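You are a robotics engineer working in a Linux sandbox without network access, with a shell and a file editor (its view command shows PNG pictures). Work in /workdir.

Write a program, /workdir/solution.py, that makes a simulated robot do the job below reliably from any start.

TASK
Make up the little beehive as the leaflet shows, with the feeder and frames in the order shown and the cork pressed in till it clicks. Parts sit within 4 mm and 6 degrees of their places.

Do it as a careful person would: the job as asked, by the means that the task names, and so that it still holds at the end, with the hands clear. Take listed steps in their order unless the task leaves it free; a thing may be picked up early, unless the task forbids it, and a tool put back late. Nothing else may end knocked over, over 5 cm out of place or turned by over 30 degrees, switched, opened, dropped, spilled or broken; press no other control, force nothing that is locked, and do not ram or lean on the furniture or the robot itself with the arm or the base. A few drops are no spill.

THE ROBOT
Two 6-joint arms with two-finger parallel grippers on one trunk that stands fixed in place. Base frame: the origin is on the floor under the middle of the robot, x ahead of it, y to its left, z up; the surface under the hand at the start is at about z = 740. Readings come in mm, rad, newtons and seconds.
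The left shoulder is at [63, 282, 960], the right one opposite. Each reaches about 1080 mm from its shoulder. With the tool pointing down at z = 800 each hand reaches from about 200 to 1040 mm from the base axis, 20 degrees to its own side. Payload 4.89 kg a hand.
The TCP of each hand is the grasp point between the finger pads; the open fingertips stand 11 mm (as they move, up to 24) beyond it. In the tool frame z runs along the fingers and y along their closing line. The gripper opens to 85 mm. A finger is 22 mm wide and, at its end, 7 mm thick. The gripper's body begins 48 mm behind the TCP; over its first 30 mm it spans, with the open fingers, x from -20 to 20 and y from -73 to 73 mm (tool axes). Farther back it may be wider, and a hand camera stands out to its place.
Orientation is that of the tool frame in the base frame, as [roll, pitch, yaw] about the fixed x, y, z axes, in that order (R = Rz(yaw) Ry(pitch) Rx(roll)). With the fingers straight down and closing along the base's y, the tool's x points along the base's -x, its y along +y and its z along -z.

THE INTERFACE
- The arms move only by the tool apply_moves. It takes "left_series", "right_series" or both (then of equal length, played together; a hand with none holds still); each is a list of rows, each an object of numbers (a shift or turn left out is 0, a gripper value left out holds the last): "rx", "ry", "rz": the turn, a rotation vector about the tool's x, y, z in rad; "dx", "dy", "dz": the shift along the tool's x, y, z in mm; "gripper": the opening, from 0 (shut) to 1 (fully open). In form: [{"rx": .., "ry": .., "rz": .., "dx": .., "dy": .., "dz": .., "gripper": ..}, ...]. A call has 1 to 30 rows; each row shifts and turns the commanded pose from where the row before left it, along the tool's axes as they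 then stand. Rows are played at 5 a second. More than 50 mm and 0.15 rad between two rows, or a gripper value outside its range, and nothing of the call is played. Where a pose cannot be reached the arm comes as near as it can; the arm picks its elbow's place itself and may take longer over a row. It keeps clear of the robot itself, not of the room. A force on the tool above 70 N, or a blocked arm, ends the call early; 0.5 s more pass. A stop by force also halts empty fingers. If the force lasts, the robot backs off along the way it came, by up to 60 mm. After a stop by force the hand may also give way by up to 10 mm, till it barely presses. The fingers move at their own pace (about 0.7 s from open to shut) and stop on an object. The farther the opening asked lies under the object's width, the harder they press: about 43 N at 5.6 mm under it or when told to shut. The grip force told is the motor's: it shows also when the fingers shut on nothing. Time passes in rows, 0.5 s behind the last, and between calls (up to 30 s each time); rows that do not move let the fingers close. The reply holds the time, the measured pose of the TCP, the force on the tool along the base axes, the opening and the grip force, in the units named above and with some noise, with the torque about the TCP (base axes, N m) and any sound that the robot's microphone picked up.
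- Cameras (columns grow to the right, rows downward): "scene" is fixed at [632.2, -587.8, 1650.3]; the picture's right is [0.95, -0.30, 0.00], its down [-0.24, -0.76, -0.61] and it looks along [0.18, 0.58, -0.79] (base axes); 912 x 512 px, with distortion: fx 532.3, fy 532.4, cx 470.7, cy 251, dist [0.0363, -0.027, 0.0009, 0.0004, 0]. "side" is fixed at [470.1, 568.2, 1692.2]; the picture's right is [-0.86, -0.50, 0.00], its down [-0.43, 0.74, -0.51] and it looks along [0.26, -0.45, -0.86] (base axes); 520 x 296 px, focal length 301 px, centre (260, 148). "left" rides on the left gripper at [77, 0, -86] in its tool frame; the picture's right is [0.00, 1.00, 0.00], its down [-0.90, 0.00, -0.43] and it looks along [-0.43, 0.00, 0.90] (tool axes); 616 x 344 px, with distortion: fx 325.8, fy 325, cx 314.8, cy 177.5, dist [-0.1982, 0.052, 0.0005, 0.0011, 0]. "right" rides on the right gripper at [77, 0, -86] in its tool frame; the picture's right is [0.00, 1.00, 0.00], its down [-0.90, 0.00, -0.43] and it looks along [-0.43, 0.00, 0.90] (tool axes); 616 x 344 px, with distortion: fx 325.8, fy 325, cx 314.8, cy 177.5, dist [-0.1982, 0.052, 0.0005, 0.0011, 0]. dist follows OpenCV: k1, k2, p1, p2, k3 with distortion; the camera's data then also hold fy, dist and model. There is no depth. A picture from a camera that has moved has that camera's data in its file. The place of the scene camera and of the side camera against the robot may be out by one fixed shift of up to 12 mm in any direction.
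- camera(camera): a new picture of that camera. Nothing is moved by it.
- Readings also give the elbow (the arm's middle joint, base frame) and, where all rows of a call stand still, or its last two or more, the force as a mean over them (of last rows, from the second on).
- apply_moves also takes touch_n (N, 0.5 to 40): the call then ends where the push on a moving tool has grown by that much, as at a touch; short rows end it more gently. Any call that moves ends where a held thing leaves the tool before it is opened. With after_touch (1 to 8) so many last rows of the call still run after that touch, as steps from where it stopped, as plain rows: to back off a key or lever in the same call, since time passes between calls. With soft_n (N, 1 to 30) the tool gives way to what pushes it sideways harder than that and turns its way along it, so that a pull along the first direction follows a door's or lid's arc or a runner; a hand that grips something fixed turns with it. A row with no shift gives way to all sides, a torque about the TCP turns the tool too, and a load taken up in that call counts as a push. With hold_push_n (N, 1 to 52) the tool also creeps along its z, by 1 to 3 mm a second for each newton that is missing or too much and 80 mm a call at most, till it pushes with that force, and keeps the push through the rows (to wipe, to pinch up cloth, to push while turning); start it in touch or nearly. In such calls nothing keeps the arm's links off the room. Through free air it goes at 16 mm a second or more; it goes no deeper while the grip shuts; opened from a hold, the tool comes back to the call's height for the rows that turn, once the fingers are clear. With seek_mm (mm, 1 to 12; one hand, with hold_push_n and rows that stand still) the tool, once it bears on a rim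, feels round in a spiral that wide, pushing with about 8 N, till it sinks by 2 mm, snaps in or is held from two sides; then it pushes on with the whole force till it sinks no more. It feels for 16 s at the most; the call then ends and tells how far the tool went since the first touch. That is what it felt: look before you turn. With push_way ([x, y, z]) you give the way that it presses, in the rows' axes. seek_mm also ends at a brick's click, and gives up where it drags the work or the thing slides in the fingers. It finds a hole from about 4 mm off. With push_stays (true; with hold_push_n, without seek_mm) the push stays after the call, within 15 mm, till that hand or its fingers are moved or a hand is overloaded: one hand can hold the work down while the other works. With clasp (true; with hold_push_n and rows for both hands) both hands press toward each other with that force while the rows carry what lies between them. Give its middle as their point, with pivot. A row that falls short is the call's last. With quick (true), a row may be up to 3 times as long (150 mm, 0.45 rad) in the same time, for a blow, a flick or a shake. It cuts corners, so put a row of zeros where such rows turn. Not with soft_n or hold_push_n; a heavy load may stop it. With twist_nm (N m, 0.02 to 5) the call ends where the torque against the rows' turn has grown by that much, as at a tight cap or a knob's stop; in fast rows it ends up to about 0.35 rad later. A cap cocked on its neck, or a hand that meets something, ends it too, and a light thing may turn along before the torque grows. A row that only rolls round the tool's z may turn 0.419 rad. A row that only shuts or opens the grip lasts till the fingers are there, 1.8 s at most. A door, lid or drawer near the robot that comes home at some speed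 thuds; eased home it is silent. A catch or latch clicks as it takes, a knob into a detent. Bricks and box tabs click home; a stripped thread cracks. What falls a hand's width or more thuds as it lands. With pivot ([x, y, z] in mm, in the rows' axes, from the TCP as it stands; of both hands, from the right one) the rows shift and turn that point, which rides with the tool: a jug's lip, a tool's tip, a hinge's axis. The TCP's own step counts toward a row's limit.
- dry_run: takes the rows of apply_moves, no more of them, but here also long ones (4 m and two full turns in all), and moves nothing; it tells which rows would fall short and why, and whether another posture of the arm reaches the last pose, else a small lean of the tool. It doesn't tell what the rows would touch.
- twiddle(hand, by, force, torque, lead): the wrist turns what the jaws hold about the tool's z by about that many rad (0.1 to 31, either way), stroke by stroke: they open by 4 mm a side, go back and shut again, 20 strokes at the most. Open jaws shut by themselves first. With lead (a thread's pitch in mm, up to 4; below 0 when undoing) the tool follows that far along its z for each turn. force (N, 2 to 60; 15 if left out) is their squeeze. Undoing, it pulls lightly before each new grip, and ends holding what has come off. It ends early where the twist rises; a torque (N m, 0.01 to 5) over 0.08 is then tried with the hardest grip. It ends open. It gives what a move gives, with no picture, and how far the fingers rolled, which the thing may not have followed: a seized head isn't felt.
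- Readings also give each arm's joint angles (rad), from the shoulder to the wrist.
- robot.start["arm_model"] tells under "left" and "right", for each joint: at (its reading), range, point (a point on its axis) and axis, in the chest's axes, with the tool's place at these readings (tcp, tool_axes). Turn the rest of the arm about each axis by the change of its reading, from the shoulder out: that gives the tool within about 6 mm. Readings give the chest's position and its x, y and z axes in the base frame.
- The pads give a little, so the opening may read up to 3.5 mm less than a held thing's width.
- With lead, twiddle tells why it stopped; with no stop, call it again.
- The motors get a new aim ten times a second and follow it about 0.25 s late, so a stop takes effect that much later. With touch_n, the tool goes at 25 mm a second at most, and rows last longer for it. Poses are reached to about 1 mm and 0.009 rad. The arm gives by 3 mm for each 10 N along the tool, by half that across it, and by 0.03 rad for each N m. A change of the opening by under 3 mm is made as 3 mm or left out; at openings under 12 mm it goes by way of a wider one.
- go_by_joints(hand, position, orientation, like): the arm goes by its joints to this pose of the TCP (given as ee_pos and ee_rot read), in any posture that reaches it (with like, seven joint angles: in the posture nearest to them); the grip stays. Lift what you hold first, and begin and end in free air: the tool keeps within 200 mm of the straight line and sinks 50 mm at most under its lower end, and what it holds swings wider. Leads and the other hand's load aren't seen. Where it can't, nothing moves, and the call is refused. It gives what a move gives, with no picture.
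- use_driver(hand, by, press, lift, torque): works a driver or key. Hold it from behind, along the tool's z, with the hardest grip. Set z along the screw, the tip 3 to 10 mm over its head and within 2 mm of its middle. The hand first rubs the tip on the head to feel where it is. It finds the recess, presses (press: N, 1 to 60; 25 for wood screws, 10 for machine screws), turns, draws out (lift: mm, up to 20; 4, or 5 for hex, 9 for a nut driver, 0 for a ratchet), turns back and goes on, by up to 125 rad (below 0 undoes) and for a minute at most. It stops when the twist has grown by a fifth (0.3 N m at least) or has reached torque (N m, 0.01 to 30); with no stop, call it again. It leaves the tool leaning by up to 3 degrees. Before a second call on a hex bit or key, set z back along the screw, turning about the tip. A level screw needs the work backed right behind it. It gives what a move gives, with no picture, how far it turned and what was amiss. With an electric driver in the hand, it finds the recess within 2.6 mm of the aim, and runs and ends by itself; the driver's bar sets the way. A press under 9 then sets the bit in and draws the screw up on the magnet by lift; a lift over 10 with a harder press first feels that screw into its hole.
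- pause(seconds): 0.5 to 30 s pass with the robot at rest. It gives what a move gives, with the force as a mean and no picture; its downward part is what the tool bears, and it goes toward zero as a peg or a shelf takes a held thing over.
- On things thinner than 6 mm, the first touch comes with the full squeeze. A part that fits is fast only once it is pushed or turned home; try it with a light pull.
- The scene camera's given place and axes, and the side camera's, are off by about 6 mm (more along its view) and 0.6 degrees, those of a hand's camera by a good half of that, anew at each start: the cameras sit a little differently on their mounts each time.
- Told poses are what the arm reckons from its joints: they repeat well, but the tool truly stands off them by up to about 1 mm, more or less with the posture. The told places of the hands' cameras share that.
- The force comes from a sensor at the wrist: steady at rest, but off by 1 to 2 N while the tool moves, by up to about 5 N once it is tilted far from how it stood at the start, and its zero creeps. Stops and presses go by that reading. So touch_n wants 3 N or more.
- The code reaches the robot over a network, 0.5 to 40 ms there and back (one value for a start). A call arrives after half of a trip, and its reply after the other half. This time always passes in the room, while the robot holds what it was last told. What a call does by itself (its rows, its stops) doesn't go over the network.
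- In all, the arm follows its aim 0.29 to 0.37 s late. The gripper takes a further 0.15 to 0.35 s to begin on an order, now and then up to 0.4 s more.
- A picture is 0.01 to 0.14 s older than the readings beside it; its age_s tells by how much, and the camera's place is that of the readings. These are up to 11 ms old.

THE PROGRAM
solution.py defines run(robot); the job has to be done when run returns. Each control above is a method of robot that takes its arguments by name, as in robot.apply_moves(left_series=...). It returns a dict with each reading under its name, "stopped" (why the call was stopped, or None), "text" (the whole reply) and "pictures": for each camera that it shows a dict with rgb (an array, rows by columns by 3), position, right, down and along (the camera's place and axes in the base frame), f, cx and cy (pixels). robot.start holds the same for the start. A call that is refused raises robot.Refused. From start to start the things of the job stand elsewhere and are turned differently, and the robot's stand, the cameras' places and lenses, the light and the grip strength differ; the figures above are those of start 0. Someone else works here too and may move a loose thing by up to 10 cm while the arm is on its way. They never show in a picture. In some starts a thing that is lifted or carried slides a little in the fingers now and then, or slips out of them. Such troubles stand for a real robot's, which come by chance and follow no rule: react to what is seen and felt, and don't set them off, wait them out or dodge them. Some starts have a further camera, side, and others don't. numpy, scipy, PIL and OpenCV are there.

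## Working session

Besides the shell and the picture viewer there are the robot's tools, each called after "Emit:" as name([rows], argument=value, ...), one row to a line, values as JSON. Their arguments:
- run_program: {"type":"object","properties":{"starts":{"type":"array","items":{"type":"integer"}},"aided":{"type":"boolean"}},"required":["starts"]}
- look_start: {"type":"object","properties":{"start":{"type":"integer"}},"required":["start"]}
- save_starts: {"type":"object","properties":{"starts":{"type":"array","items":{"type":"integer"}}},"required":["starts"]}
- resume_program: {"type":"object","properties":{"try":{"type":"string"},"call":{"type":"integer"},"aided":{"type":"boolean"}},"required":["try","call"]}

Start 0 reads:
t: 0.0
left_ee_pos: [572.7, 298.7, 1050.3]
left_ee_rot: [3.142, 0.0, -3.141]
left_ft_force: [0.0, 0.0, 0.0]
left_torque: [0.0, 0.0, 0.0]
left_opening: 85.1
left_finger_force: 0.0
left_joint angles: [-0.026, 0.066, 0.0, 1.74, 1.806, 1.571, -0.024]
left_elbow: [88.2, 413.8, 1384.0]
right_ee_pos: [641.5, -188.3, 1010.2]
right_ee_rot: [3.141, -0.002, 3.14]
right_ft_force: [0.0, 0.0, 0.0]
right_torque: [0.0, 0.0, 0.0]
right_opening: 85.1
right_finger_force: 0.1
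right_joint angles: [0.164, 0.325, 0.0, 1.531, 1.855, 1.571, 0.166]
right_elbow: [193.0, -391.0, 1363.0]
chest position: [0.1, -0.0, 960.0]
chest axes: [[1.0, -0.0002, 0.0], [0.0002, 1.0, 0.0], [0.0, 0.0, 1.0]]
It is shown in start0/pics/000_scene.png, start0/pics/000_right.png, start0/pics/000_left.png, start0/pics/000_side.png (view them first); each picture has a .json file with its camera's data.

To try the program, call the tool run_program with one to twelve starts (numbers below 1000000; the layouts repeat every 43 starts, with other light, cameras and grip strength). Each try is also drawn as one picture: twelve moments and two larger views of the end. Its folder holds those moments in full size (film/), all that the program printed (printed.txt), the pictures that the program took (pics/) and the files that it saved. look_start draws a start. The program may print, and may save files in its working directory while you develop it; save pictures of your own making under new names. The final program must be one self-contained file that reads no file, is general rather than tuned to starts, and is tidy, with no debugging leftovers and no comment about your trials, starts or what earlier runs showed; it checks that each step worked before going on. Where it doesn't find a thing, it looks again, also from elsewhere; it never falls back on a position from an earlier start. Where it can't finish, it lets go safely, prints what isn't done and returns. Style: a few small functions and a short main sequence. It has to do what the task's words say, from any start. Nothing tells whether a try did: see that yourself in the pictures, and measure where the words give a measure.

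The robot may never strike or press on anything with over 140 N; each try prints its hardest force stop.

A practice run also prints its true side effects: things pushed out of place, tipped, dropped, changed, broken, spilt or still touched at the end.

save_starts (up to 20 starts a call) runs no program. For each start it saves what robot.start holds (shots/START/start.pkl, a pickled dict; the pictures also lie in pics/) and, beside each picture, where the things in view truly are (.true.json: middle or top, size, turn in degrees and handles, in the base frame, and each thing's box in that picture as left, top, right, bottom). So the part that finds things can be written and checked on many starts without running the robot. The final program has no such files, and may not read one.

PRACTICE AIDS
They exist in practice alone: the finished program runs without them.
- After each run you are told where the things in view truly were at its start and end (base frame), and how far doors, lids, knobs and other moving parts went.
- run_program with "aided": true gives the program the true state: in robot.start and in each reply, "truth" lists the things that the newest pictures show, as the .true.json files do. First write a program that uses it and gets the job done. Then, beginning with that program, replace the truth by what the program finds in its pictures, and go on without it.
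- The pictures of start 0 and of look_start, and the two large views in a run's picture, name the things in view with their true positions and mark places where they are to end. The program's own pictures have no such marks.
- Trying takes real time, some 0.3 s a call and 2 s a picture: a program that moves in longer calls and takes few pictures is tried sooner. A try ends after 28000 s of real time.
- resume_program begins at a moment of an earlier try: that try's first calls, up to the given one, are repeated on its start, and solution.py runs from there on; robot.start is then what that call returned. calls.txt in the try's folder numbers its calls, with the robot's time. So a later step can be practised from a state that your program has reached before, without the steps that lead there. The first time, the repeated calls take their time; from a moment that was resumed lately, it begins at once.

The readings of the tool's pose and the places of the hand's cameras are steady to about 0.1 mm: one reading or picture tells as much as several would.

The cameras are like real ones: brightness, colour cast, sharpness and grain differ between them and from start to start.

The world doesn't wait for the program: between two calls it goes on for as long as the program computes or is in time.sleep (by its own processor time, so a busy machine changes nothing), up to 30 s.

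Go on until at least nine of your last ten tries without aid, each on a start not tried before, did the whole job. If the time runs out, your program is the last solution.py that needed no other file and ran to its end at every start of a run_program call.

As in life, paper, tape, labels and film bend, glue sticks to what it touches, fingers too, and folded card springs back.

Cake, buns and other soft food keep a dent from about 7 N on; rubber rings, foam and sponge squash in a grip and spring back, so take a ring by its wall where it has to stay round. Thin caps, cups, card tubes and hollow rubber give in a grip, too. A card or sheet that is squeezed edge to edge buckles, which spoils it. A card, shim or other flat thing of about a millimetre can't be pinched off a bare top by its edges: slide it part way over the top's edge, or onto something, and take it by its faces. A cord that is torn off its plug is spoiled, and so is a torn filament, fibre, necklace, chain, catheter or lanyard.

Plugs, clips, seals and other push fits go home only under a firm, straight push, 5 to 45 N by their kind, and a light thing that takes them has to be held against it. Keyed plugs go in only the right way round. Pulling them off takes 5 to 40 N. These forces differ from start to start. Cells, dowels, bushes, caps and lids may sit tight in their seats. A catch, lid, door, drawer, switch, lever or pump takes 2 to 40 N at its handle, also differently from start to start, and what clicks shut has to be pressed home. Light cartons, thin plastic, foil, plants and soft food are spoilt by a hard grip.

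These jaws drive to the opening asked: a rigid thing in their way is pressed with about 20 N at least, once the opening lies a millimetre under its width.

```bash
cd /workdir; ls -laR . | head -50; cat start0/pics/*.json; nproc; free -g; python3 -c "import cv2,scipy,numpy;print(cv2.__version__,scipy.__version__,numpy.__version__)"; pip list 2>/dev/null
```

```text
.:
total 16
drwxr-xr-x  4 agent agent 4096 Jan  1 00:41 .
drwxr-xr-x 22 root  root  4096 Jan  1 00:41 ..
drwxr-xr-x  2 agent agent 4096 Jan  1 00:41 pics
drwxr-xr-x  3 agent agent 4096 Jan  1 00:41 start0

./pics:
total 8
drwxr-xr-x 2 agent agent 4096 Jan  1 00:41 .
drwxr-xr-x 4 agent agent 4096 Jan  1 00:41 ..

./start0:
total 12
drwxr-xr-x 3 agent agent 4096 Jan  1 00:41 .
drwxr-xr-x 4 agent agent 4096 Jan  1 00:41 ..
drwxr-xr-x 2 agent agent 4096 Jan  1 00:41 pics

./start0/pics:
total 1592
drwxr-xr-x 2 agent agent   4096 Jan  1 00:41 .
drwxr-xr-x 3 agent agent   4096 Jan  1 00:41 ..
-rw-r--r-- 1 agent agent    272 Jan  1  1970 000_left.json
-rw-r--r-- 1 agent agent 306443 Jan  1  1970 000_left.png
-rw-r--r-- 1 agent agent    271 Jan  1  1970 000_right.json
-rw-r--r-- 1 agent agent 292858 Jan  1  1970 000_right.png
-rw-r--r-- 1 agent agent    273 Jan  1  1970 000_scene.json
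-rw-r--r-- 1 agent agent 740627 Jan  1  1970 000_scene.png
-rw-r--r-- 1 agent agent    196 Jan  1  1970 000_side.json
-rw-r--r-- 1 agent agent 261027 Jan  1  1970 000_side.png
{"position": [496.0, 298.8, 1136.0], "right": [0.0013, 1.0, -0.0018], "down": [0.9024, -0.0004, 0.4308], "along": [0.4308, -0.0021, -0.9024], "f": 325.8, "cx": 314.8, "cy": 177.5, "fy": 325.0, "dist": [-0.1982, 0.052, 0.0005, 0.0011, 0], "model": "radial", "age_s": 0.044}{"position": [564.3, -187.8, 1097.0], "right": [0.0028, 1.0, -0.0018], "down": [0.903, -0.0017, 0.4296], "along": [0.4296, -0.0029, -0.903], "f": 325.8, "cx": 314.8, "cy": 177.5, "fy": 325.0, "dist": [-0.1982, 0.052, 0.0005, 0.0011, 0], "model": "radial", "age_s": 0.036}{"position": [632.2, -587.8, 1650.3], "right": [0.9546, -0.2978, 0.0], "down": [-0.2361, -0.7567, -0.6096], "along": [0.1816, 0.582, -0.7927], "f": 532.3, "cx": 470.7, "cy": 251.0, "fy": 532.4, "dist": [0.0363, -0.027, 0.0009, 0.0004, 0], "model": "radial", "age_s": 0.056}{"position": [470.1, 568.2, 1692.2], "right": [-0.8645, -0.5026, 0.0], "down": [-0.4309, 0.7412, -0.5148], "along": [0.2587, -0.445, -0.8573], "f": 301.1, "cx": 260.0, "cy": 148.0, "age_s": 0.046}2
               total        used        free      shared  buff/cache   available
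Mem:               3           0           3           0           0           3
Swap:              0           0           0
4.12.0 1.16.1 2.3.5
```

View /workdir/start0/pics/000_scene.png

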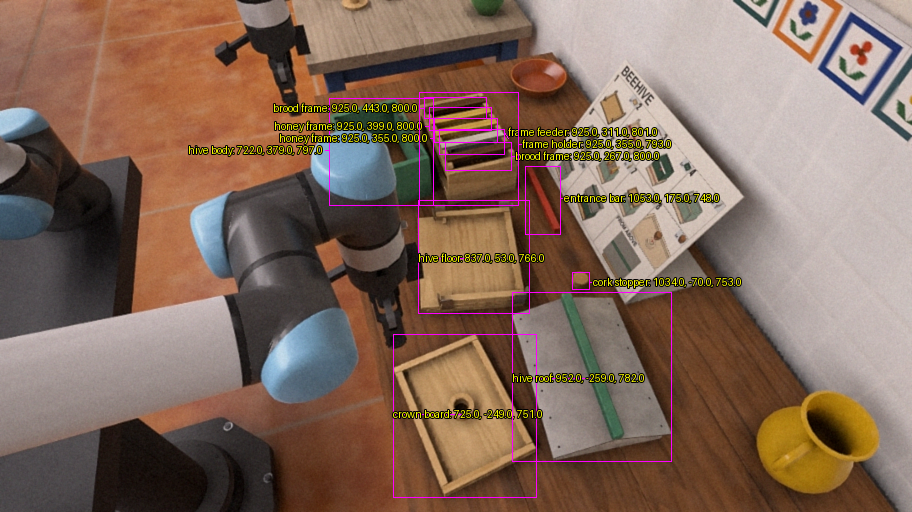

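View /workdir/start0/pics/000_right.png

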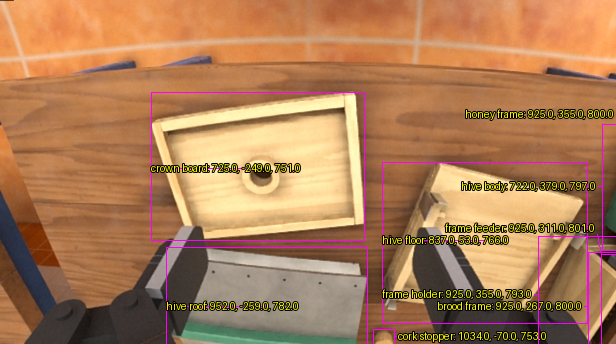

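View /workdir/start0/pics/000_left.png

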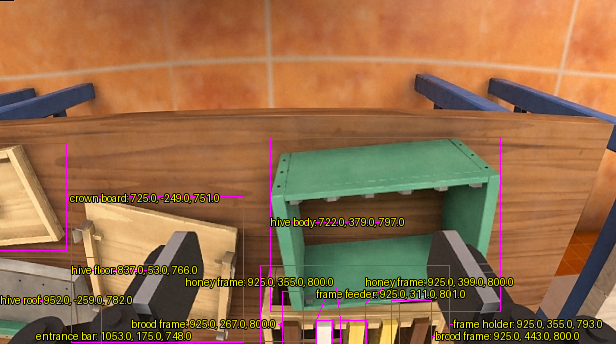

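View /workdir/start0/pics/000_side.png

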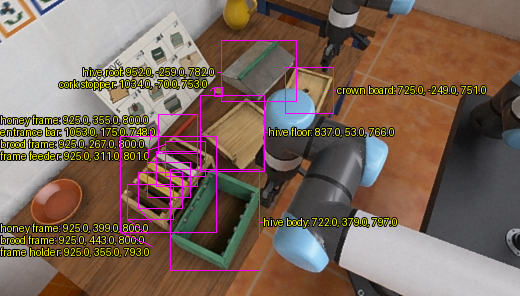

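Emit:
save_starts(starts=[0,1,2,3,4,5,6,7,8,9,10,11,12,13,14,15,16,17,18,19])

```text
shots/0: start.pkl, pics/000_scene.true.json, pics/000_right.true.json, pics/000_left.true.json, pics/000_side.true.json
shots/1: start.pkl, pics/000_scene.true.json, pics/000_right.true.json, pics/000_left.true.json, pics/000_side.true.json
shots/2: start.pkl, pics/000_scene.true.json, pics/000_right.true.json, pics/000_left.true.json, pics/000_side.true.json
shots/3: start.pkl, pics/000_scene.true.json, pics/000_right.true.json, pics/000_left.true.json, pics/000_side.true.json
shots/4: start.pkl, pics/000_scene.true.json, pics/000_right.true.json, pics/000_left.true.json, pics/000_side.true.json
shots/5: start.pkl, pics/000_scene.true.json, pics/000_right.true.json, pics/000_left.true.json, pics/000_side.true.json
shots/6: start.pkl, pics/000_scene.true.json, pics/000_right.true.json, pics/000_left.true.json, pics/000_side.true.json
shots/7: start.pkl, pics/000_scene.true.json, pics/000_right.true.json, pics/000_left.true.json, pics/000_side.true.json
shots/8: start.pkl, pics/000_scene.true.json, pics/000_right.true.json, pics/000_left.true.json, pics/000_side.true.json
shots/9: start.pkl, pics/000_scene.true.json, pics/000_right.true.json, pics/000_left.true.json, pics/000_side.true.json
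shots/10: start.pkl, pics/000_scene.true.json, pics/000_right.true.json, pics/000_left.true.json, pics/000_side.true.json
shots/11: start.pkl, pics/000_scene.true.json, pics/000_right.true.json, pics/000_left.true.json, pics/000_side.true.json
shots/12: start.pkl, pics/000_scene.true.json, pics/000_right.true.json, pics/000_left.true.json, pics/000_side.true.json
shots/13: start.pkl, pics/000_scene.true.json, pics/000_right.true.json, pics/000_left.true.json, pics/000_side.true.json
shots/14: start.pkl, pics/000_scene.true.json, pics/000_right.true.json, pics/000_left.true.json, pics/000_side.true.json
shots/15: start.pkl, pics/000_scene.true.json, pics/000_right.true.json, pics/000_left.true.json, pics/000_side.true.json
shots/16: start.pkl, pics/000_scene.true.json, pics/000_right.true.json, pics/000_left.true.json, pics/000_side.true.json
shots/17: start.pkl, pics/000_scene.true.json, pics/000_right.true.json, pics/000_left.true.json, pics/000_side.true.json
shots/18: start.pkl, pics/000_scene.true.json, pics/000_right.true.json, pics/000_left.true.json, pics/000_side.true.json
shots/19: start.pkl, pics/000_scene.true.json, pics/000_right.true.json, pics/000_left.true.json, pics/000_side.true.json
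```

Emit:
look_start(start=1)

```text
t: 0.0
left_ee_pos: [575.0, 248.7, 1094.1]
left_ee_rot: [-3.141, 0.0, -3.141]
left_ft_force: [0.0, 0.0, 0.0]
left_torque: [0.0, 0.0, 0.0]
left_opening: 85.1
left_finger_force: 0.0
left_joint angles: [0.072, 0.087, 0.0, 1.606, 1.691, 1.571, 0.072]
left_elbow: [96.1, 409.9, 1382.9]
right_ee_pos: [632.1, -195.6, 1052.6]
right_ee_rot: [-3.141, 0.0, 3.141]
right_ft_force: [0.0, 0.0, 0.0]
right_torque: [0.0, 0.0, 0.0]
right_opening: 85.1
right_finger_force: 0.1
right_joint angles: [0.155, 0.274, 0.0, 1.487, 1.763, 1.571, 0.155]
right_elbow: [172.0, -394.9, 1369.2]
chest position: [0.1, 0.2, 960.0]
chest axes: [[1.0, -0.0002, 0.0], [0.0002, 1.0, 0.0], [0.0, 0.0, 1.0]]
pictures: runs/002_start1/pics/000_scene.png, runs/002_start1/pics/000_right.png, runs/002_start1/pics/000_left.png, runs/002_start1/pics/000_side.png
```

View /workdir/runs/002_start1/pics/000_scene.png

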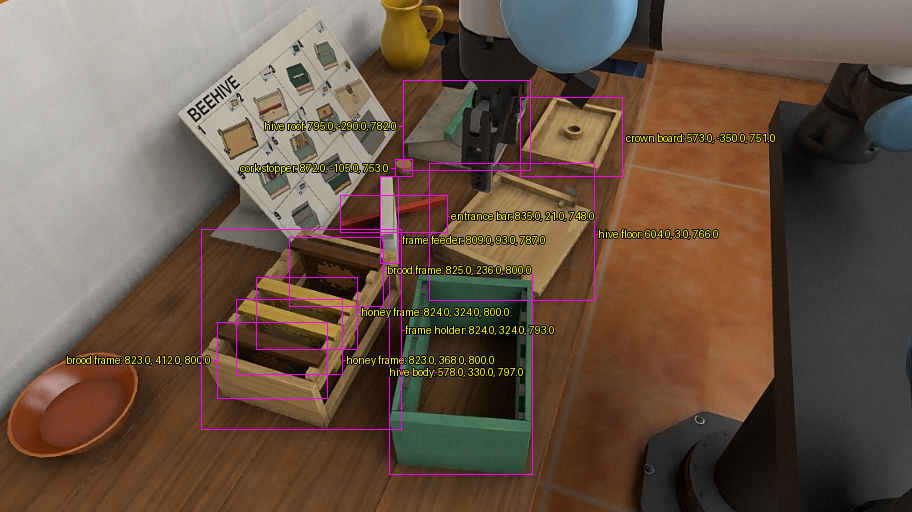

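```bash
cd /workdir; ls shots/0 shots/0/pics; cat shots/0/pics/000_scene.true.json; python3 -c "
import pickle
d=pickle.load(open('shots/0/start.pkl','rb'))
for k,v in d.items():
    if k!='pictures': print(k,v)
print({k:{a:(b if a!='rgb' else b.shape) for a,b in v.items()} for k,v in d['pictures'].items()})
"
```

```text
shots/0:
pics
start.pkl

shots/0/pics:
000_left.json
000_left.png
000_left.true.json
000_right.json
000_right.png
000_right.true.json
000_scene.json
000_scene.png
000_scene.true.json
000_side.json
000_side.png
000_side.true.json
{"time_s": 0.0, "things": [{"name": "hive floor", "centre": [837.0, 53.0, 766.0], "size": [247.0, 210.0, 52.0], "yaw": -103.0, "tilt": 0, "foot_top_z": [740.0, 792.0], "box": [418, 200, 529, 313]}, {"name": "entrance bar", "centre": [1053.0, 175.0, 748.0], "size": [204.0, 14.0, 16.0], "yaw": -93.0, "tilt": 0, "foot_top_z": [740.0, 755.0], "box": [525, 166, 560, 234]}, {"name": "hive body", "centre": [722.0, 379.0, 797.0], "size": [234.0, 164.0, 115.0], "yaw": -84.0, "tilt": 0, "foot_top_z": [740.0, 855.0], "box": [329, 98, 433, 205]}, {"name": "frame feeder", "centre": [925.0, 311.0, 801.0], "size": [22.0, 148.0, 95.0], "yaw": -90.0, "tilt": 0, "foot_top_z": [754.0, 849.0], "box": [439, 129, 504, 154]}, {"name": "honey frame", "centre": [925.0, 399.0, 800.0], "size": [20.0, 148.0, 97.0], "yaw": -90.0, "tilt": 0, "foot_top_z": [752.0, 849.0], "box": [429, 107, 491, 130]}, {"name": "brood frame", "centre": [925.0, 443.0, 800.0], "size": [20.0, 148.0, 97.0], "yaw": -90.0, "tilt": 0, "foot_top_z": [752.0, 849.0], "box": [424, 97, 486, 118]}, {"name": "brood frame", "centre": [925.0, 267.0, 800.0], "size": [20.0, 148.0, 97.0], "yaw": -90.0, "tilt": 0, "foot_top_z": [752.0, 849.0], "box": [445, 142, 511, 170]}, {"name": "honey frame",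 "centre": [925.0, 355.0, 800.0], "size": [20.0, 148.0, 97.0], "yaw": -90.0, "tilt": 0, "foot_top_z": [752.0, 849.0], "box": [434, 118, 497, 142]}, {"name": "crown board", "centre": [725.0, -249.0, 751.0], "size": [234.0, 164.0, 23.0], "yaw": -83.0, "tilt": 0, "foot_top_z": [740.0, 763.0], "box": [393, 334, 536, 497]}, {"name": "hive roof", "centre": [952.0, -259.0, 782.0], "size": [268.0, 200.0, 84.0], "yaw": -96.0, "tilt": 0, "foot_top_z": [740.0, 824.0], "box": [512, 292, 671, 461]}, {"name": "cork stopper", "centre": [1034.0, -70.0, 753.0], "size": [32.0, 32.0, 27.0], "yaw": -113.0, "tilt": 0, "foot_top_z": [740.0, 766.0], "box": [572, 272, 589, 289]}, {"name": "frame holder", "centre": [925.0, 355.0, 793.0], "size": [256.0, 164.0, 107.0], "yaw": -90.0, "tilt": 0, "foot_top_z": [740.0, 847.0], "box": [419, 92, 518, 205]}]}stopped None
text t: 0.0
left_ee_pos: [572.7, 298.7, 1050.3]
left_ee_rot: [3.142, 0.0, -3.141]
left_ft_force: [0.0, 0.0, 0.0]
left_torque: [0.0, 0.0, 0.0]
left_opening: 85.1
left_finger_force: 0.0
left_joint angles: [-0.026, 0.066, 0.0, 1.74, 1.806, 1.571, -0.024]
left_elbow: [88.2, 413.8, 1384.0]
right_ee_pos: [641.5, -188.3, 1010.2]
right_ee_rot: [3.141, -0.002, 3.14]
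right_ft_force: [0.0, 0.0, 0.0]
right_torque: [0.0, 0.0, 0.0]
right_opening: 85.1
right_finger_force: 0.1
right_joint angles: [0.164, 0.325, 0.0, 1.531, 1.855, 1.571, 0.166]
right_elbow: [193.0, -391.0, 1363.0]
chest position: [0.1, -0.0, 960.0]
chest axes: [[1.0, -0.0002, 0.0], [0.0002, 1.0, 0.0], [0.0, 0.0, 1.0]]
t 0.0
left_ee_pos [572.7, 298.7, 1050.3]
left_ee_rot [3.142, 0.0, -3.141]
left_ft_force [0.0, 0.0, 0.0]
left_torque [0.0, 0.0, 0.0]
left_opening 85.1
left_finger_force 0.0
left_joint angles [-0.026, 0.066, 0.0, 1.74, 1.806, 1.571, -0.024]
left_elbow [88.2, 413.8, 1384.0]
right_ee_pos [641.5, -188.3, 1010.2]
right_ee_rot [3.141, -0.002, 3.14]
right_ft_force [0.0, 0.0, 0.0]
right_torque [0.0, 0.0, 0.0]
right_opening 85.1
right_finger_force 0.1
right_joint angles [0.164, 0.325, 0.0, 1.531, 1.855, 1.571, 0.166]
right_elbow [193.0, -391.0, 1363.0]
chest position [0.1, -0.0, 960.0]
chest axes [[1.0, -0.0002, 0.0], [0.0002, 1.0, 0.0], [0.0, 0.0, 1.0]]
arm_model {'left': {'at': [-0.02531, 0.06632, 0.0, 1.74044, 1.80711, 1.57045, -0.02513], 'range': [[-2.96706, 2.96706], [-1.65806, 1.95477], [0.0, 0.0], [0.03491, 2.86234], [-1.15192, 4.76475], [-2.96706, 2.96706], [-3.05433, 3.05433]], 'point': [[60.0, 420.0, 0.0], [63.5, 282.0, 0.0], [63.5, 282.0, 0.0], [88.3, 413.7, 424.1], [469.4, 423.4, 332.4], [472.6, 296.4, 332.4], [572.6, 298.9, 232.5]], 'axis': [[0.0, 0.0, -1.0], [-0.0253, 0.9997, 0.0], [0.0, 0.0, 0.0], [-0.0253, 0.9997, 0.0], [0.0253, -0.9997, 0.0], [0.9997, 0.0253, 0.0003], [-0.0003, 0.0004, 1.0]], 'slides': [False, False, False, False, False, False, False], 'tcp': [572.6, 298.9, 90.4], 'tool_axes': [[-1.0, -0.0002, -0.0003], [-0.0002, 1.0, -0.0004], [0.0003, -0.0004, -1.0]]}, 'right': {'at': [0.16424, 0.32481, 0.0, 1.53135, 1.85511, 1.57115, 0.16546], 'range':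 [[-2.96706, 2.96706], [-1.65806, 1.95477], [0.0, 0.0], [0.03491, 2.86234], [-1.15192, 4.76475], [-2.96706, 2.96706], [-3.05433, 3.05433]], 'point': [[60.0, -420.0, 0.0], [37.5, -283.9, 0.0], [37.5, -283.9, 0.0], [192.7, -390.9, 402.8], [563.8, -329.5, 292.4], [543.0, -204.2, 292.4], [641.5, -187.9, 192.3]], 'axis': [[0.0, 0.0, 1.0], [-0.1634, 0.9866, 0.0], [0.0, 0.0, 0.0], [-0.1634, 0.9866, 0.0], [0.1634, -0.9866, 0.0], [-0.9866, -0.1634, 0.0011], [-0.001, -0.0005, -1.0]], 'slides': [False, False, False, False, False, False, False], 'tcp': [641.4, -188.0, 50.2], 'tool_axes': [[-1.0, 0.0012, 0.001], [0.0012, 1.0, -0.0005], [-0.001, -0.0005, -1.0]]}}
{'scene': {'position': array([ 632.2, -587.8, 1650.3]), 'right': array([ 0.9546, -0.2978,  0.    ]), 'down': array([-0.2361, -0.7567, -0.6096]), 'along': array([ 0.1816,  0.582 , -0.7927]), 'f': 532.3, 'cx': 470.7, 'cy': 251.0, 'fy': 532.4, 'dist': array([ 0.0363, -0.027 ,  0.0009,  0.0004,  0.    ]), 'model': 'radial', 'age_s': 0.056, 'rgb': (512, 912, 3)}, 'right': {'position': array([ 564.3, -187.8, 1097. ]), 'right': array([ 0.0028,  1.    , -0.0018]), 'down': array([ 0.903 , -0.0017,  0.4296]), 'along': array([ 0.4296, -0.0029, -0.903 ]), 'f': 325.8, 'cx': 314.8, 'cy': 177.5, 'fy': 325.0, 'dist': array([-0.1982,  0.052 ,  0.0005,  0.0011,  0.    ]), 'model': 'radial', 'age_s': 0.036, 'rgb': (344, 616, 3)}, 'left': {'position': array([ 496. ,  298.8, 1136. ]), 'right': array([ 0.0013,  1.    , -0.0018]), 'down': array([ 9.024e-01, -4.000e-04,  4.308e-01]), 'along': array([ 0.4308, -0.0021, -0.9024]), 'f': 325.8, 'cx': 314.8, 'cy': 177.5, 'fy': 325.0, 'dist': array([-0.1982,  0.052 ,  0.0005,  0.0011,  0.    ]), 'model': 'radial', 'age_s': 0.044, 'rgb': (344, 616, 3)}, 'side': {'position': array([ 470.1,  568.2, 1692.2]),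 'right': array([-0.8645, -0.5026,  0.    ]), 'down': array([-0.4309,  0.7412, -0.5148]), 'along': array([ 0.2587, -0.445 , -0.8573]), 'f': 301.1, 'cx': 260.0, 'cy': 148.0, 'age_s': 0.046, 'rgb': (296, 520, 3)}}
```

```bash
cd /workdir; cat > truth.py <<'E'
import json,glob,os
def truth(s):
    T={}
    out=[]
    for f in glob.glob(f'/workdir/shots/{s}/pics/*.true.json'):
        for t in json.load(open(f))['things']:
            key=(t['name'],tuple(t['centre']))
            if key not in T:
                T[key]=t; out.append(t)
    return sorted(out,key=lambda t:(t['name'],t['centre'][1]))
if __name__=='__main__':
    import sys
    for s in map(int,sys.argv[1:]):
        c=json.load(open(f'/workdir/shots/{s}/pics/000_scene.json'))
        print('---',s,c['position'],c['f'],os.path.exists(f'/workdir/shots/{s}/pics/000_side.json'))
        for t in truth(s): print('  ',t['name'].ljust(14),[int(x) for x in t['centre']],[int(x) for x in t['size']],t['yaw'],t['tilt'],t['foot_top_z'], {k:v for k,v in t.items() if k not in('name','centre','size','yaw','tilt','foot_top_z','box')} or '')
E
python3 truth.py 1 2 3 4 5 6 7 8 9 10 11
python3 -c "
from PIL import Image
for k in range(0,20,4):
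    im=Image.new('RGB',(1824,1024))
    for i in range(4):
        a=Image.open(f'shots/{k+i}/pics/000_scene.png'); print(a.size)
        im.paste(a,((i%2)*912,(i//2)*512))
    im.save(f'pics/m{k}.png')
"
```

```text
--- 1 [428.7, 743.3, 1455.7] 571.2 True
   brood frame    [825, 236, 800] [20, 148, 97] -89.0 0 [752.0, 849.0] 
   brood frame    [823, 412, 800] [20, 148, 97] -89.0 0 [752.0, 849.0] 
   cork stopper   [872, -105, 753] [32, 32, 27] 47.0 0 [740.0, 766.0] 
   crown board    [573, -350, 751] [234, 164, 23] 87.0 0 [740.0, 763.0] 
   entrance bar   [835, 21, 748] [204, 14, 16] 42.0 0 [740.0, 755.0] 
   frame feeder   [809, 93, 787] [22, 148, 95] 25.0 0 [740.0, 835.0] 
   frame holder   [824, 324, 793] [256, 164, 107] -89.0 0 [740.0, 847.0] 
   hive body      [578, 330, 797] [234, 164, 115] -75.0 0 [740.0, 855.0] 
   hive floor     [604, 3, 766] [247, 210, 52] -101.0 0 [740.0, 792.0] 
   hive roof      [795, -290, 782] [268, 200, 84] -90.0 0 [740.0, 824.0] 
   honey frame    [824, 324, 800] [20, 148, 97] -89.0 0 [752.0, 849.0] 
   honey frame    [823, 368, 800] [20, 148, 97] -89.0 0 [752.0, 849.0] 
--- 2 [176.3, 1307.4, 1865.5] 693.4 True
   brood frame    [790, 136, 800] [20, 148, 97] -93.0 0 [752.0, 849.0] 
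   brood frame    [799, 312, 800] [20, 148, 97] -93.0 0 [752.0, 849.0] 
   cork stopper   [856, -121, 753] [32, 32, 27] 160.0 0 [740.0, 766.0] 
   crown board    [586, -368, 751] [234, 164, 23] -93.0 0 [740.0, 763.0] 
   entrance bar   [801, -69, 748] [204, 14, 16] -89.0 0 [740.0, 755.0] 
   frame feeder   [878, 29, 794] [22, 148, 95] -170.0 7 [738.0, 850.0] 
   frame holder   [795, 224, 793] [256, 164, 107] -93.0 0 [740.0, 847.0] 
   hive body      [597, 274, 797] [234, 164, 115] 95.0 0 [740.0, 855.0] 
   hive floor     [647, -87, 766] [247, 210, 52] -177.0 0 [740.0, 792.0] 
   hive roof      [799, -357, 782] [268, 200, 84] -86.0 0 [740.0, 824.0] 
   honey frame    [795, 224, 800] [20, 148, 97] -93.0 0 [752.0, 849.0] 
   honey frame    [797, 268, 800] [20, 148, 97] -93.0 0 [752.0, 849.0] 
--- 3 [20.4, -740.9, 1444.0] 693.4 True
   brood frame    [757, 69, 800] [20, 148, 97] -83.0 0 [752.0, 849.0] 
   brood frame    [735, 243, 800] [20, 148, 97] -83.0 0 [752.0, 849.0] 
   cork stopper   [801, -208, 753] [32, 32, 27] 129.0 0 [740.0, 766.0] 
   crown board    [521, -448, 751] [234, 164, 23] 75.0 0 [740.0, 763.0] 
   entrance bar   [755, -105, 748] [204, 14, 16] -90.0 0 [740.0, 755.0] 
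   frame feeder   [851, -206, 787] [22, 148, 95] -2.0 0 [740.0, 835.0] 
   frame holder   [746, 156, 793] [256, 164, 107] -83.0 0 [740.0, 847.0] 
   hive body      [547, 120, 797] [234, 164, 115] -90.0 0 [740.0, 855.0] 
   hive floor     [599, -156, 766] [247, 210, 52] 96.0 0 [740.0, 792.0] 
   hive roof      [761, -455, 782] [268, 200, 84] -86.0 0 [740.0, 824.0] 
   honey frame    [746, 156, 800] [20, 148, 97] -83.0 0 [752.0, 849.0] 
   honey frame    [740, 199, 800] [20, 148, 97] -83.0 0 [752.0, 849.0] 
--- 4 [539.6, -681.3, 1662.0] 521.3 True
   brood frame    [897, 143, 800] [20, 148, 97] -80.0 0 [752.0, 849.0] 
   brood frame    [867, 316, 800] [20, 148, 97] -80.0 0 [752.0, 849.0] 
   cork stopper   [976, -82, 753] [32, 32, 27] 127.0 0 [740.0, 766.0] 
   crown board    [674, -405, 751] [234, 164, 23] -97.0 0 [740.0, 763.0] 
   entrance bar   [892, -58, 748] [204, 14, 16] -83.0 0 [740.0, 755.0] 
   frame feeder   [889, 186, 801] [22, 148, 95] -80.0 0 [754.0, 849.0] 
   frame holder   [882, 230, 793] [256, 164, 107] -80.0 0 [740.0, 847.0] 
   hive body      [662, 214, 797] [234, 164, 115] 94.0 0 [740.0, 855.0] 
   hive floor     [715, -69, 766] [247, 210, 52] 5.0 0 [740.0, 792.0] 
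   hive roof      [901, -394, 782] [268, 200, 84] -87.0 0 [740.0, 824.0] 
   honey frame    [882, 230, 800] [20, 148, 97] -80.0 0 [752.0, 849.0] 
   honey frame    [874, 273, 800] [20, 148, 97] -80.0 0 [752.0, 849.0] 
--- 5 [335.1, -935.0, 1838.4] 693.4 True
   brood frame    [864, 193, 800] [20, 148, 97] -90.0 0 [752.0, 849.0] 
   brood frame    [864, 369, 800] [20, 148, 97] -90.0 0 [752.0, 849.0] 
   cork stopper   [900, -156, 753] [32, 32, 27] -103.0 0 [740.0, 766.0] 
   crown board    [610, -365, 751] [234, 164, 23] -93.0 0 [740.0, 763.0] 
   entrance bar   [865, -2, 748] [204, 14, 16] -84.0 0 [740.0, 755.0] 
   frame feeder   [928, -18, 751] [22, 148, 95] 2.0 89 [739.0, 762.0] 
   frame holder   [864, 281, 793] [256, 164, 107] -90.0 0 [740.0, 847.0] 
   hive body      [640, 347, 797] [234, 164, 115] -71.0 0 [740.0, 855.0] 
   hive floor     [695, -19, 766] [247, 210, 52] -93.0 0 [740.0, 792.0] 
   hive roof      [836, -356, 782] [268, 200, 84] -90.0 0 [740.0, 824.0] 
   honey frame    [864, 281, 800] [20, 148, 97] -90.0 0 [752.0, 849.0] 
   honey frame    [864, 325, 800] [20, 148, 97] -90.0 0 [752.0, 849.0] 
--- 6 [132.0, 889.7, 2325.2] 693.4 True
   brood frame    [884, 194, 800] [20, 148, 97] -80.0 0 [752.0, 849.0] 
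   brood frame    [854, 367, 800] [20, 148, 97] -80.0 0 [752.0, 849.0] 
   cork stopper   [806, -169, 753] [32, 32, 27] 160.0 0 [740.0, 766.0] 
   crown board    [621, -282, 751] [234, 164, 23] -89.0 0 [740.0, 763.0] 
   entrance bar   [889, 25, 748] [204, 14, 16] -55.0 0 [740.0, 755.0] 
   frame feeder   [877, 237, 801] [22, 148, 95] -80.0 0 [754.0, 849.0] 
   frame holder   [869, 280, 793] [256, 164, 107] -80.0 0 [740.0, 847.0] 
   hive body      [604, 341, 797] [234, 164, 115] -90.0 0 [740.0, 855.0] 
   hive floor     [662, 11, 766] [247, 210, 52] 178.0 0 [740.0, 792.0] 
   hive roof      [847, -356, 782] [268, 200, 84] -98.0 0 [740.0, 824.0] 
   honey frame    [869, 280, 800] [20, 148, 97] -80.0 0 [752.0, 849.0] 
   honey frame    [862, 324, 800] [20, 148, 97] -80.0 0 [752.0, 849.0] 
--- 7 [490.2, -677.6, 1710.4] 519.7 True
   brood frame    [820, 80, 800] [20, 148, 97] -89.0 0 [752.0, 849.0] 
   brood frame    [817, 256, 800] [20, 148, 97] -89.0 0 [752.0, 849.0] 
   cork stopper   [949, 66, 753] [32, 32, 27] -91.0 0 [740.0, 766.0] 
   crown board    [659, -484, 751] [234, 164, 23] -94.0 0 [740.0, 763.0] 
   entrance bar   [792, -192, 748] [204, 14, 16] 85.0 0 [740.0, 755.0] 
   frame feeder   [887, -70, 787] [22, 148, 95] -156.0 0 [740.0, 835.0] 
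   frame holder   [818, 168, 793] [256, 164, 107] -89.0 0 [740.0, 847.0] 
   hive body      [618, 197, 797] [234, 164, 115] -97.0 0 [740.0, 855.0] 
   hive floor     [626, -154, 766] [247, 210, 52] 85.0 0 [740.0, 792.0] 
   hive roof      [869, -447, 782] [268, 200, 84] -91.0 0 [740.0, 824.0] 
   honey frame    [818, 168, 800] [20, 148, 97] -89.0 0 [752.0, 849.0] 
   honey frame    [818, 212, 800] [20, 148, 97] -89.0 0 [752.0, 849.0] 
--- 8 [395.2, 829.7, 1432.1] 659.5 True
   brood frame    [834, 171, 800] [20, 148, 97] -84.0 0 [752.0, 849.0] 
   brood frame    [816, 346, 800] [20, 148, 97] -84.0 0 [752.0, 849.0] 
   cork stopper   [876, -177, 753] [32, 32, 27] -111.0 0 [740.0, 766.0] 
   crown board    [561, -355, 751] [234, 164, 23] -96.0 0 [740.0, 763.0] 
   entrance bar   [796, -48, 748] [204, 14, 16] -94.0 0 [740.0, 755.0] 
   frame feeder   [830, 215, 801] [22, 148, 95] -84.0 0 [754.0, 849.0] 
   frame holder   [825, 259, 793] [256, 164, 107] -84.0 0 [740.0, 847.0] 
   hive body      [590, 330, 797] [234, 164, 115] 70.0 0 [740.0, 855.0] 
   hive floor     [620, -50, 766] [247, 210, 52] 16.0 0 [740.0, 792.0] 
   hive roof      [815, -382, 782] [268, 200, 84] -87.0 0 [740.0, 824.0] 
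   honey frame    [825, 259, 800] [20, 148, 97] -84.0 0 [752.0, 849.0] 
   honey frame    [820, 302, 800] [20, 148, 97] -84.0 0 [752.0, 849.0] 
--- 9 [372.5, 800.7, 1458.1] 624.8 True
   brood frame    [777, 296, 800] [20, 148, 97] -98.0 0 [752.0, 849.0] 
   brood frame    [802, 470, 800] [20, 148, 97] -98.0 0 [752.0, 849.0] 
   cork stopper   [858, 174, 753] [32, 32, 27] -23.0 0 [740.0, 766.0] 
   crown board    [580, -230, 751] [234, 164, 23] -90.0 0 [740.0, 763.0] 
   entrance bar   [789, 79, 748] [204, 14, 16] -92.0 0 [740.0, 755.0] 
   frame feeder   [859, -4, 751] [22, 148, 95] 169.0 89 [739.0, 762.0] 
   frame holder   [789, 383, 793] [256, 164, 107] -98.0 0 [740.0, 847.0] 
   hive body      [590, 374, 797] [234, 164, 115] -90.0 0 [740.0, 855.0] 
   hive floor     [634, 51, 766] [247, 210, 52] -95.0 0 [740.0, 792.0] 
   hive roof      [788, -263, 782] [268, 200, 84] -93.0 0 [740.0, 824.0] 
   honey frame    [789, 383, 800] [20, 148, 97] -98.0 0 [752.0, 849.0] 
   honey frame    [795, 426, 800] [20, 148, 97] -98.0 0 [752.0, 849.0] 
--- 10 [412.2, 800.6, 1678.1] 693.4 True
   brood frame    [927, 161, 800] [20, 148, 97] -92.0 0 [752.0, 849.0] 
   brood frame    [932, 337, 800] [20, 148, 97] -92.0 0 [752.0, 849.0] 
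   cork stopper   [1003, -94, 753] [32, 32, 27] 42.0 0 [740.0, 766.0] 
   crown board    [744, -409, 751] [234, 164, 23] -97.0 0 [740.0, 763.0] 
   entrance bar   [904, -62, 748] [204, 14, 16] -91.0 0 [740.0, 755.0] 
   frame feeder   [928, 205, 801] [22, 148, 95] -92.0 0 [754.0, 849.0] 
   hive body      [721, 249, 797] [234, 164, 115] -89.0 0 [740.0, 855.0] 
   hive floor     [754, -77, 766] [247, 210, 52] -100.0 0 [740.0, 792.0] 
   hive roof      [958, -403, 782] [268, 200, 84] -90.0 0 [740.0, 824.0] 
   honey frame    [930, 249, 800] [20, 148, 97] -92.0 0 [752.0, 849.0] 
   honey frame    [931, 293, 800] [20, 148, 97] -92.0 0 [752.0, 849.0] 
--- 11 [38.0, -747.2, 1467.1] 693.4 True
   brood frame    [883, 135, 800] [20, 148, 97] -91.0 0 [752.0, 849.0] 
   brood frame    [888, 311, 800] [20, 148, 97] -91.0 0 [752.0, 849.0] 
   cork stopper   [949, 15, 753] [32, 32, 27] 144.0 0 [740.0, 766.0] 
   crown board    [619, -393, 751] [234, 164, 23] -92.0 0 [740.0, 763.0] 
   entrance bar   [884, -183, 748] [204, 14, 16] -96.0 0 [740.0, 755.0] 
   frame feeder   [884, 179, 801] [22, 148, 95] -91.0 0 [754.0, 849.0] 
   hive body      [646, 253, 797] [234, 164, 115] 99.0 0 [740.0, 855.0] 
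   hive floor     [665, -93, 766] [247, 210, 52] -71.0 0 [740.0, 792.0] 
   hive roof      [854, -463, 782] [268, 200, 84] 88.0 0 [740.0, 824.0] 
   honey frame    [885, 223, 800] [20, 148, 97] -91.0 0 [752.0, 849.0] 
   honey frame    [886, 267, 800] [20, 148, 97] -91.0 0 [752.0, 849.0] 
(912, 512)
(912, 512)
(912, 512)
(912, 512)
(912, 512)
(912, 512)
(912, 512)
(912, 512)
(912, 512)
(912, 512)
(912, 512)
(912, 512)
(912, 512)
(912, 512)
(912, 512)
(912, 512)
(912, 512)
(912, 512)
(912, 512)
(912, 512)
```

View /workdir/pics/m0.png

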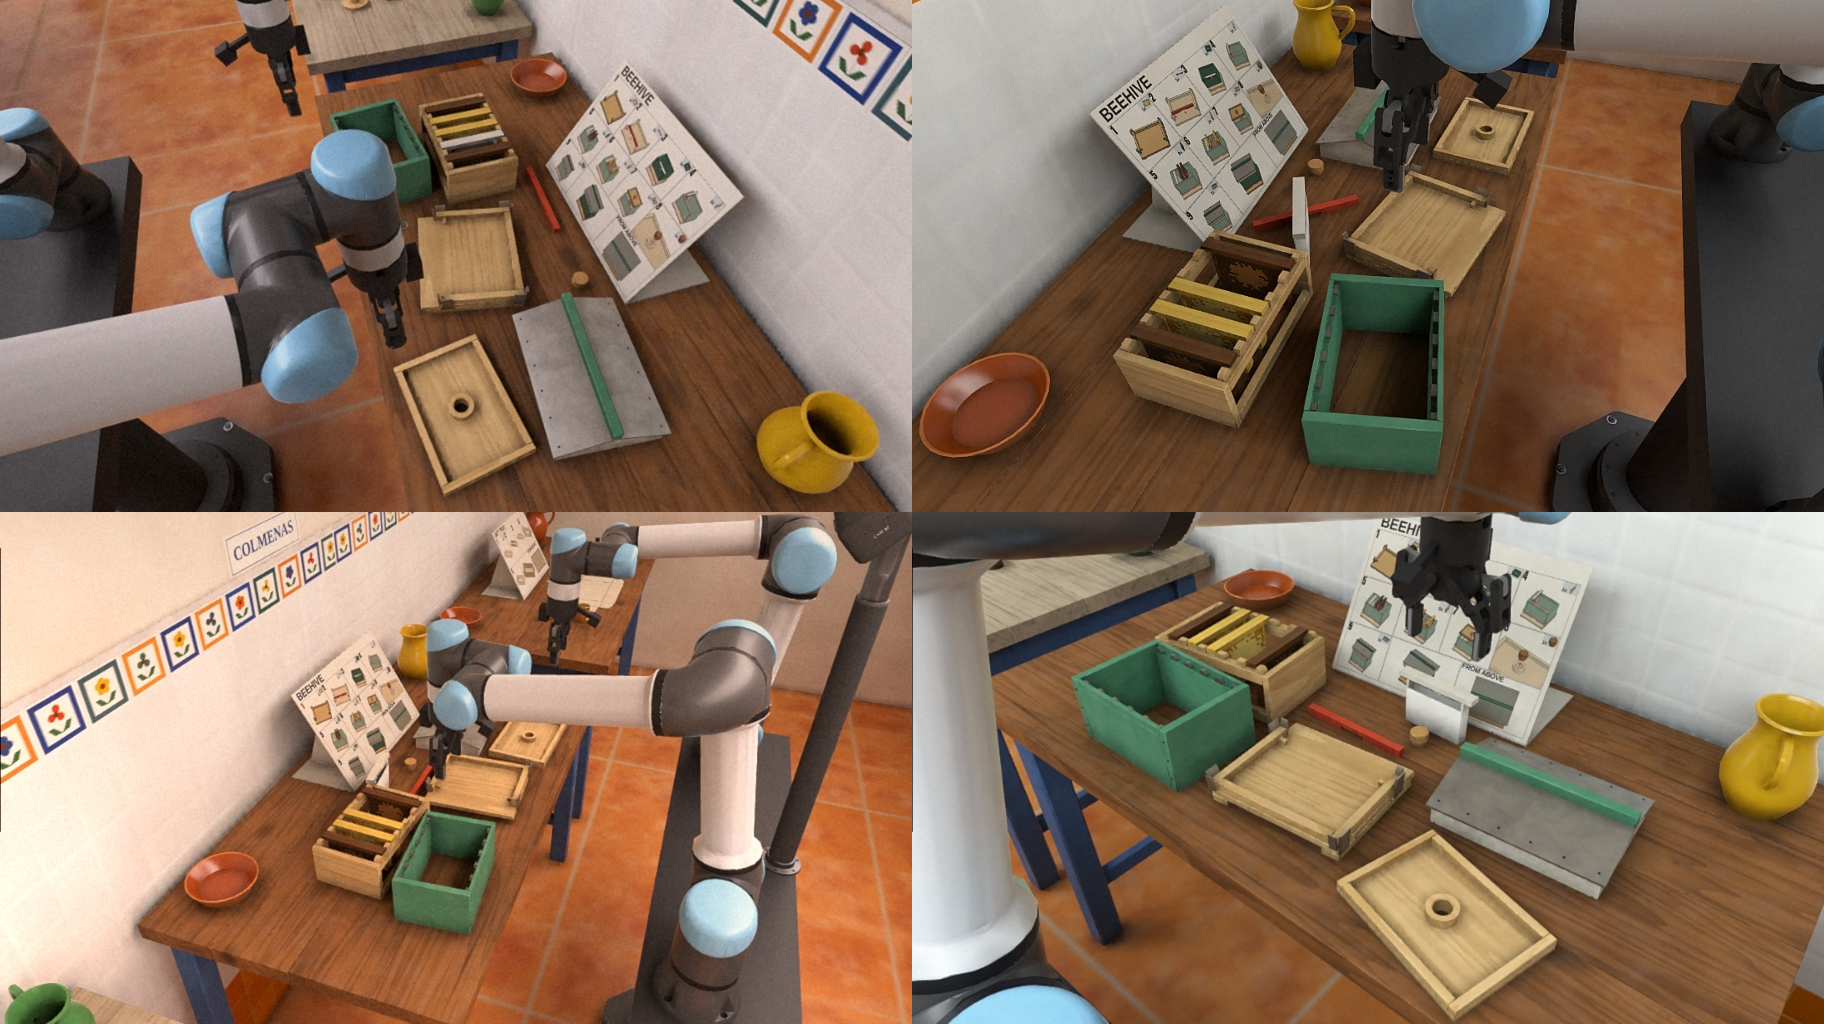

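Emit:
save_starts(starts=[20,21,22,23,24,25,26,27,28,29,30,31,32,33,34,35,36,37,38,39])

```text
shots/20: start.pkl, pics/000_scene.true.json, pics/000_right.true.json, pics/000_left.true.json, pics/000_side.true.json
shots/21: start.pkl, pics/000_scene.true.json, pics/000_right.true.json, pics/000_left.true.json, pics/000_side.true.json
shots/22: start.pkl, pics/000_scene.true.json, pics/000_right.true.json, pics/000_left.true.json, pics/000_side.true.json
shots/23: start.pkl, pics/000_scene.true.json, pics/000_right.true.json, pics/000_left.true.json, pics/000_side.true.json
shots/24: start.pkl, pics/000_scene.true.json, pics/000_right.true.json, pics/000_left.true.json, pics/000_side.true.json
shots/25: start.pkl, pics/000_scene.true.json, pics/000_right.true.json, pics/000_left.true.json, pics/000_side.true.json
shots/26: start.pkl, pics/000_scene.true.json, pics/000_right.true.json, pics/000_left.true.json, pics/000_side.true.json
shots/27: start.pkl, pics/000_scene.true.json, pics/000_right.true.json, pics/000_left.true.json, pics/000_side.true.json
shots/28: start.pkl, pics/000_scene.true.json, pics/000_right.true.json, pics/000_left.true.json, pics/000_side.true.json
shots/29: start.pkl, pics/000_scene.true.json, pics/000_right.true.json, pics/000_left.true.json, pics/000_side.true.json
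shots/30: start.pkl, pics/000_scene.true.json, pics/000_right.true.json, pics/000_left.true.json, pics/000_side.true.json
shots/31: start.pkl, pics/000_scene.true.json, pics/000_right.true.json, pics/000_left.true.json, pics/000_side.true.json
shots/32: start.pkl, pics/000_scene.true.json, pics/000_right.true.json, pics/000_left.true.json, pics/000_side.true.json
shots/33: start.pkl, pics/000_scene.true.json, pics/000_right.true.json, pics/000_left.true.json, pics/000_side.true.json
shots/34: start.pkl, pics/000_scene.true.json, pics/000_right.true.json, pics/000_left.true.json, pics/000_side.true.json
shots/35: start.pkl, pics/000_scene.true.json, pics/000_right.true.json, pics/000_left.true.json, pics/000_side.true.json
shots/36: start.pkl, pics/000_scene.true.json, pics/000_right.true.json, pics/000_left.true.json, pics/000_side.true.json
shots/37: start.pkl, pics/000_scene.true.json, pics/000_right.true.json, pics/000_left.true.json, pics/000_side.true.json
shots/38: start.pkl, pics/000_scene.true.json, pics/000_right.true.json, pics/000_left.true.json, pics/000_side.true.json
shots/39: start.pkl, pics/000_scene.true.json, pics/000_right.true.json, pics/000_left.true.json, pics/000_side.true.json
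```

Emit:
save_starts(starts=[40,41,42,43,44,45,48])

```text
shots/40: start.pkl, pics/000_scene.true.json, pics/000_right.true.json, pics/000_left.true.json, pics/000_side.true.json
shots/41: start.pkl, pics/000_scene.true.json, pics/000_right.true.json, pics/000_left.true.json, pics/000_side.true.json
shots/42: start.pkl, pics/000_scene.true.json, pics/000_right.true.json, pics/000_left.true.json, pics/000_side.true.json
shots/43: start.pkl, pics/000_scene.true.json, pics/000_right.true.json, pics/000_left.true.json, pics/000_side.true.json
shots/44: start.pkl, pics/000_scene.true.json, pics/000_right.true.json, pics/000_left.true.json, pics/000_side.true.json
shots/45: start.pkl, pics/000_scene.true.json, pics/000_right.true.json, pics/000_left.true.json, pics/000_side.true.json
shots/48: start.pkl, pics/000_scene.true.json, pics/000_right.true.json, pics/000_left.true.json, pics/000_side.true.json
```

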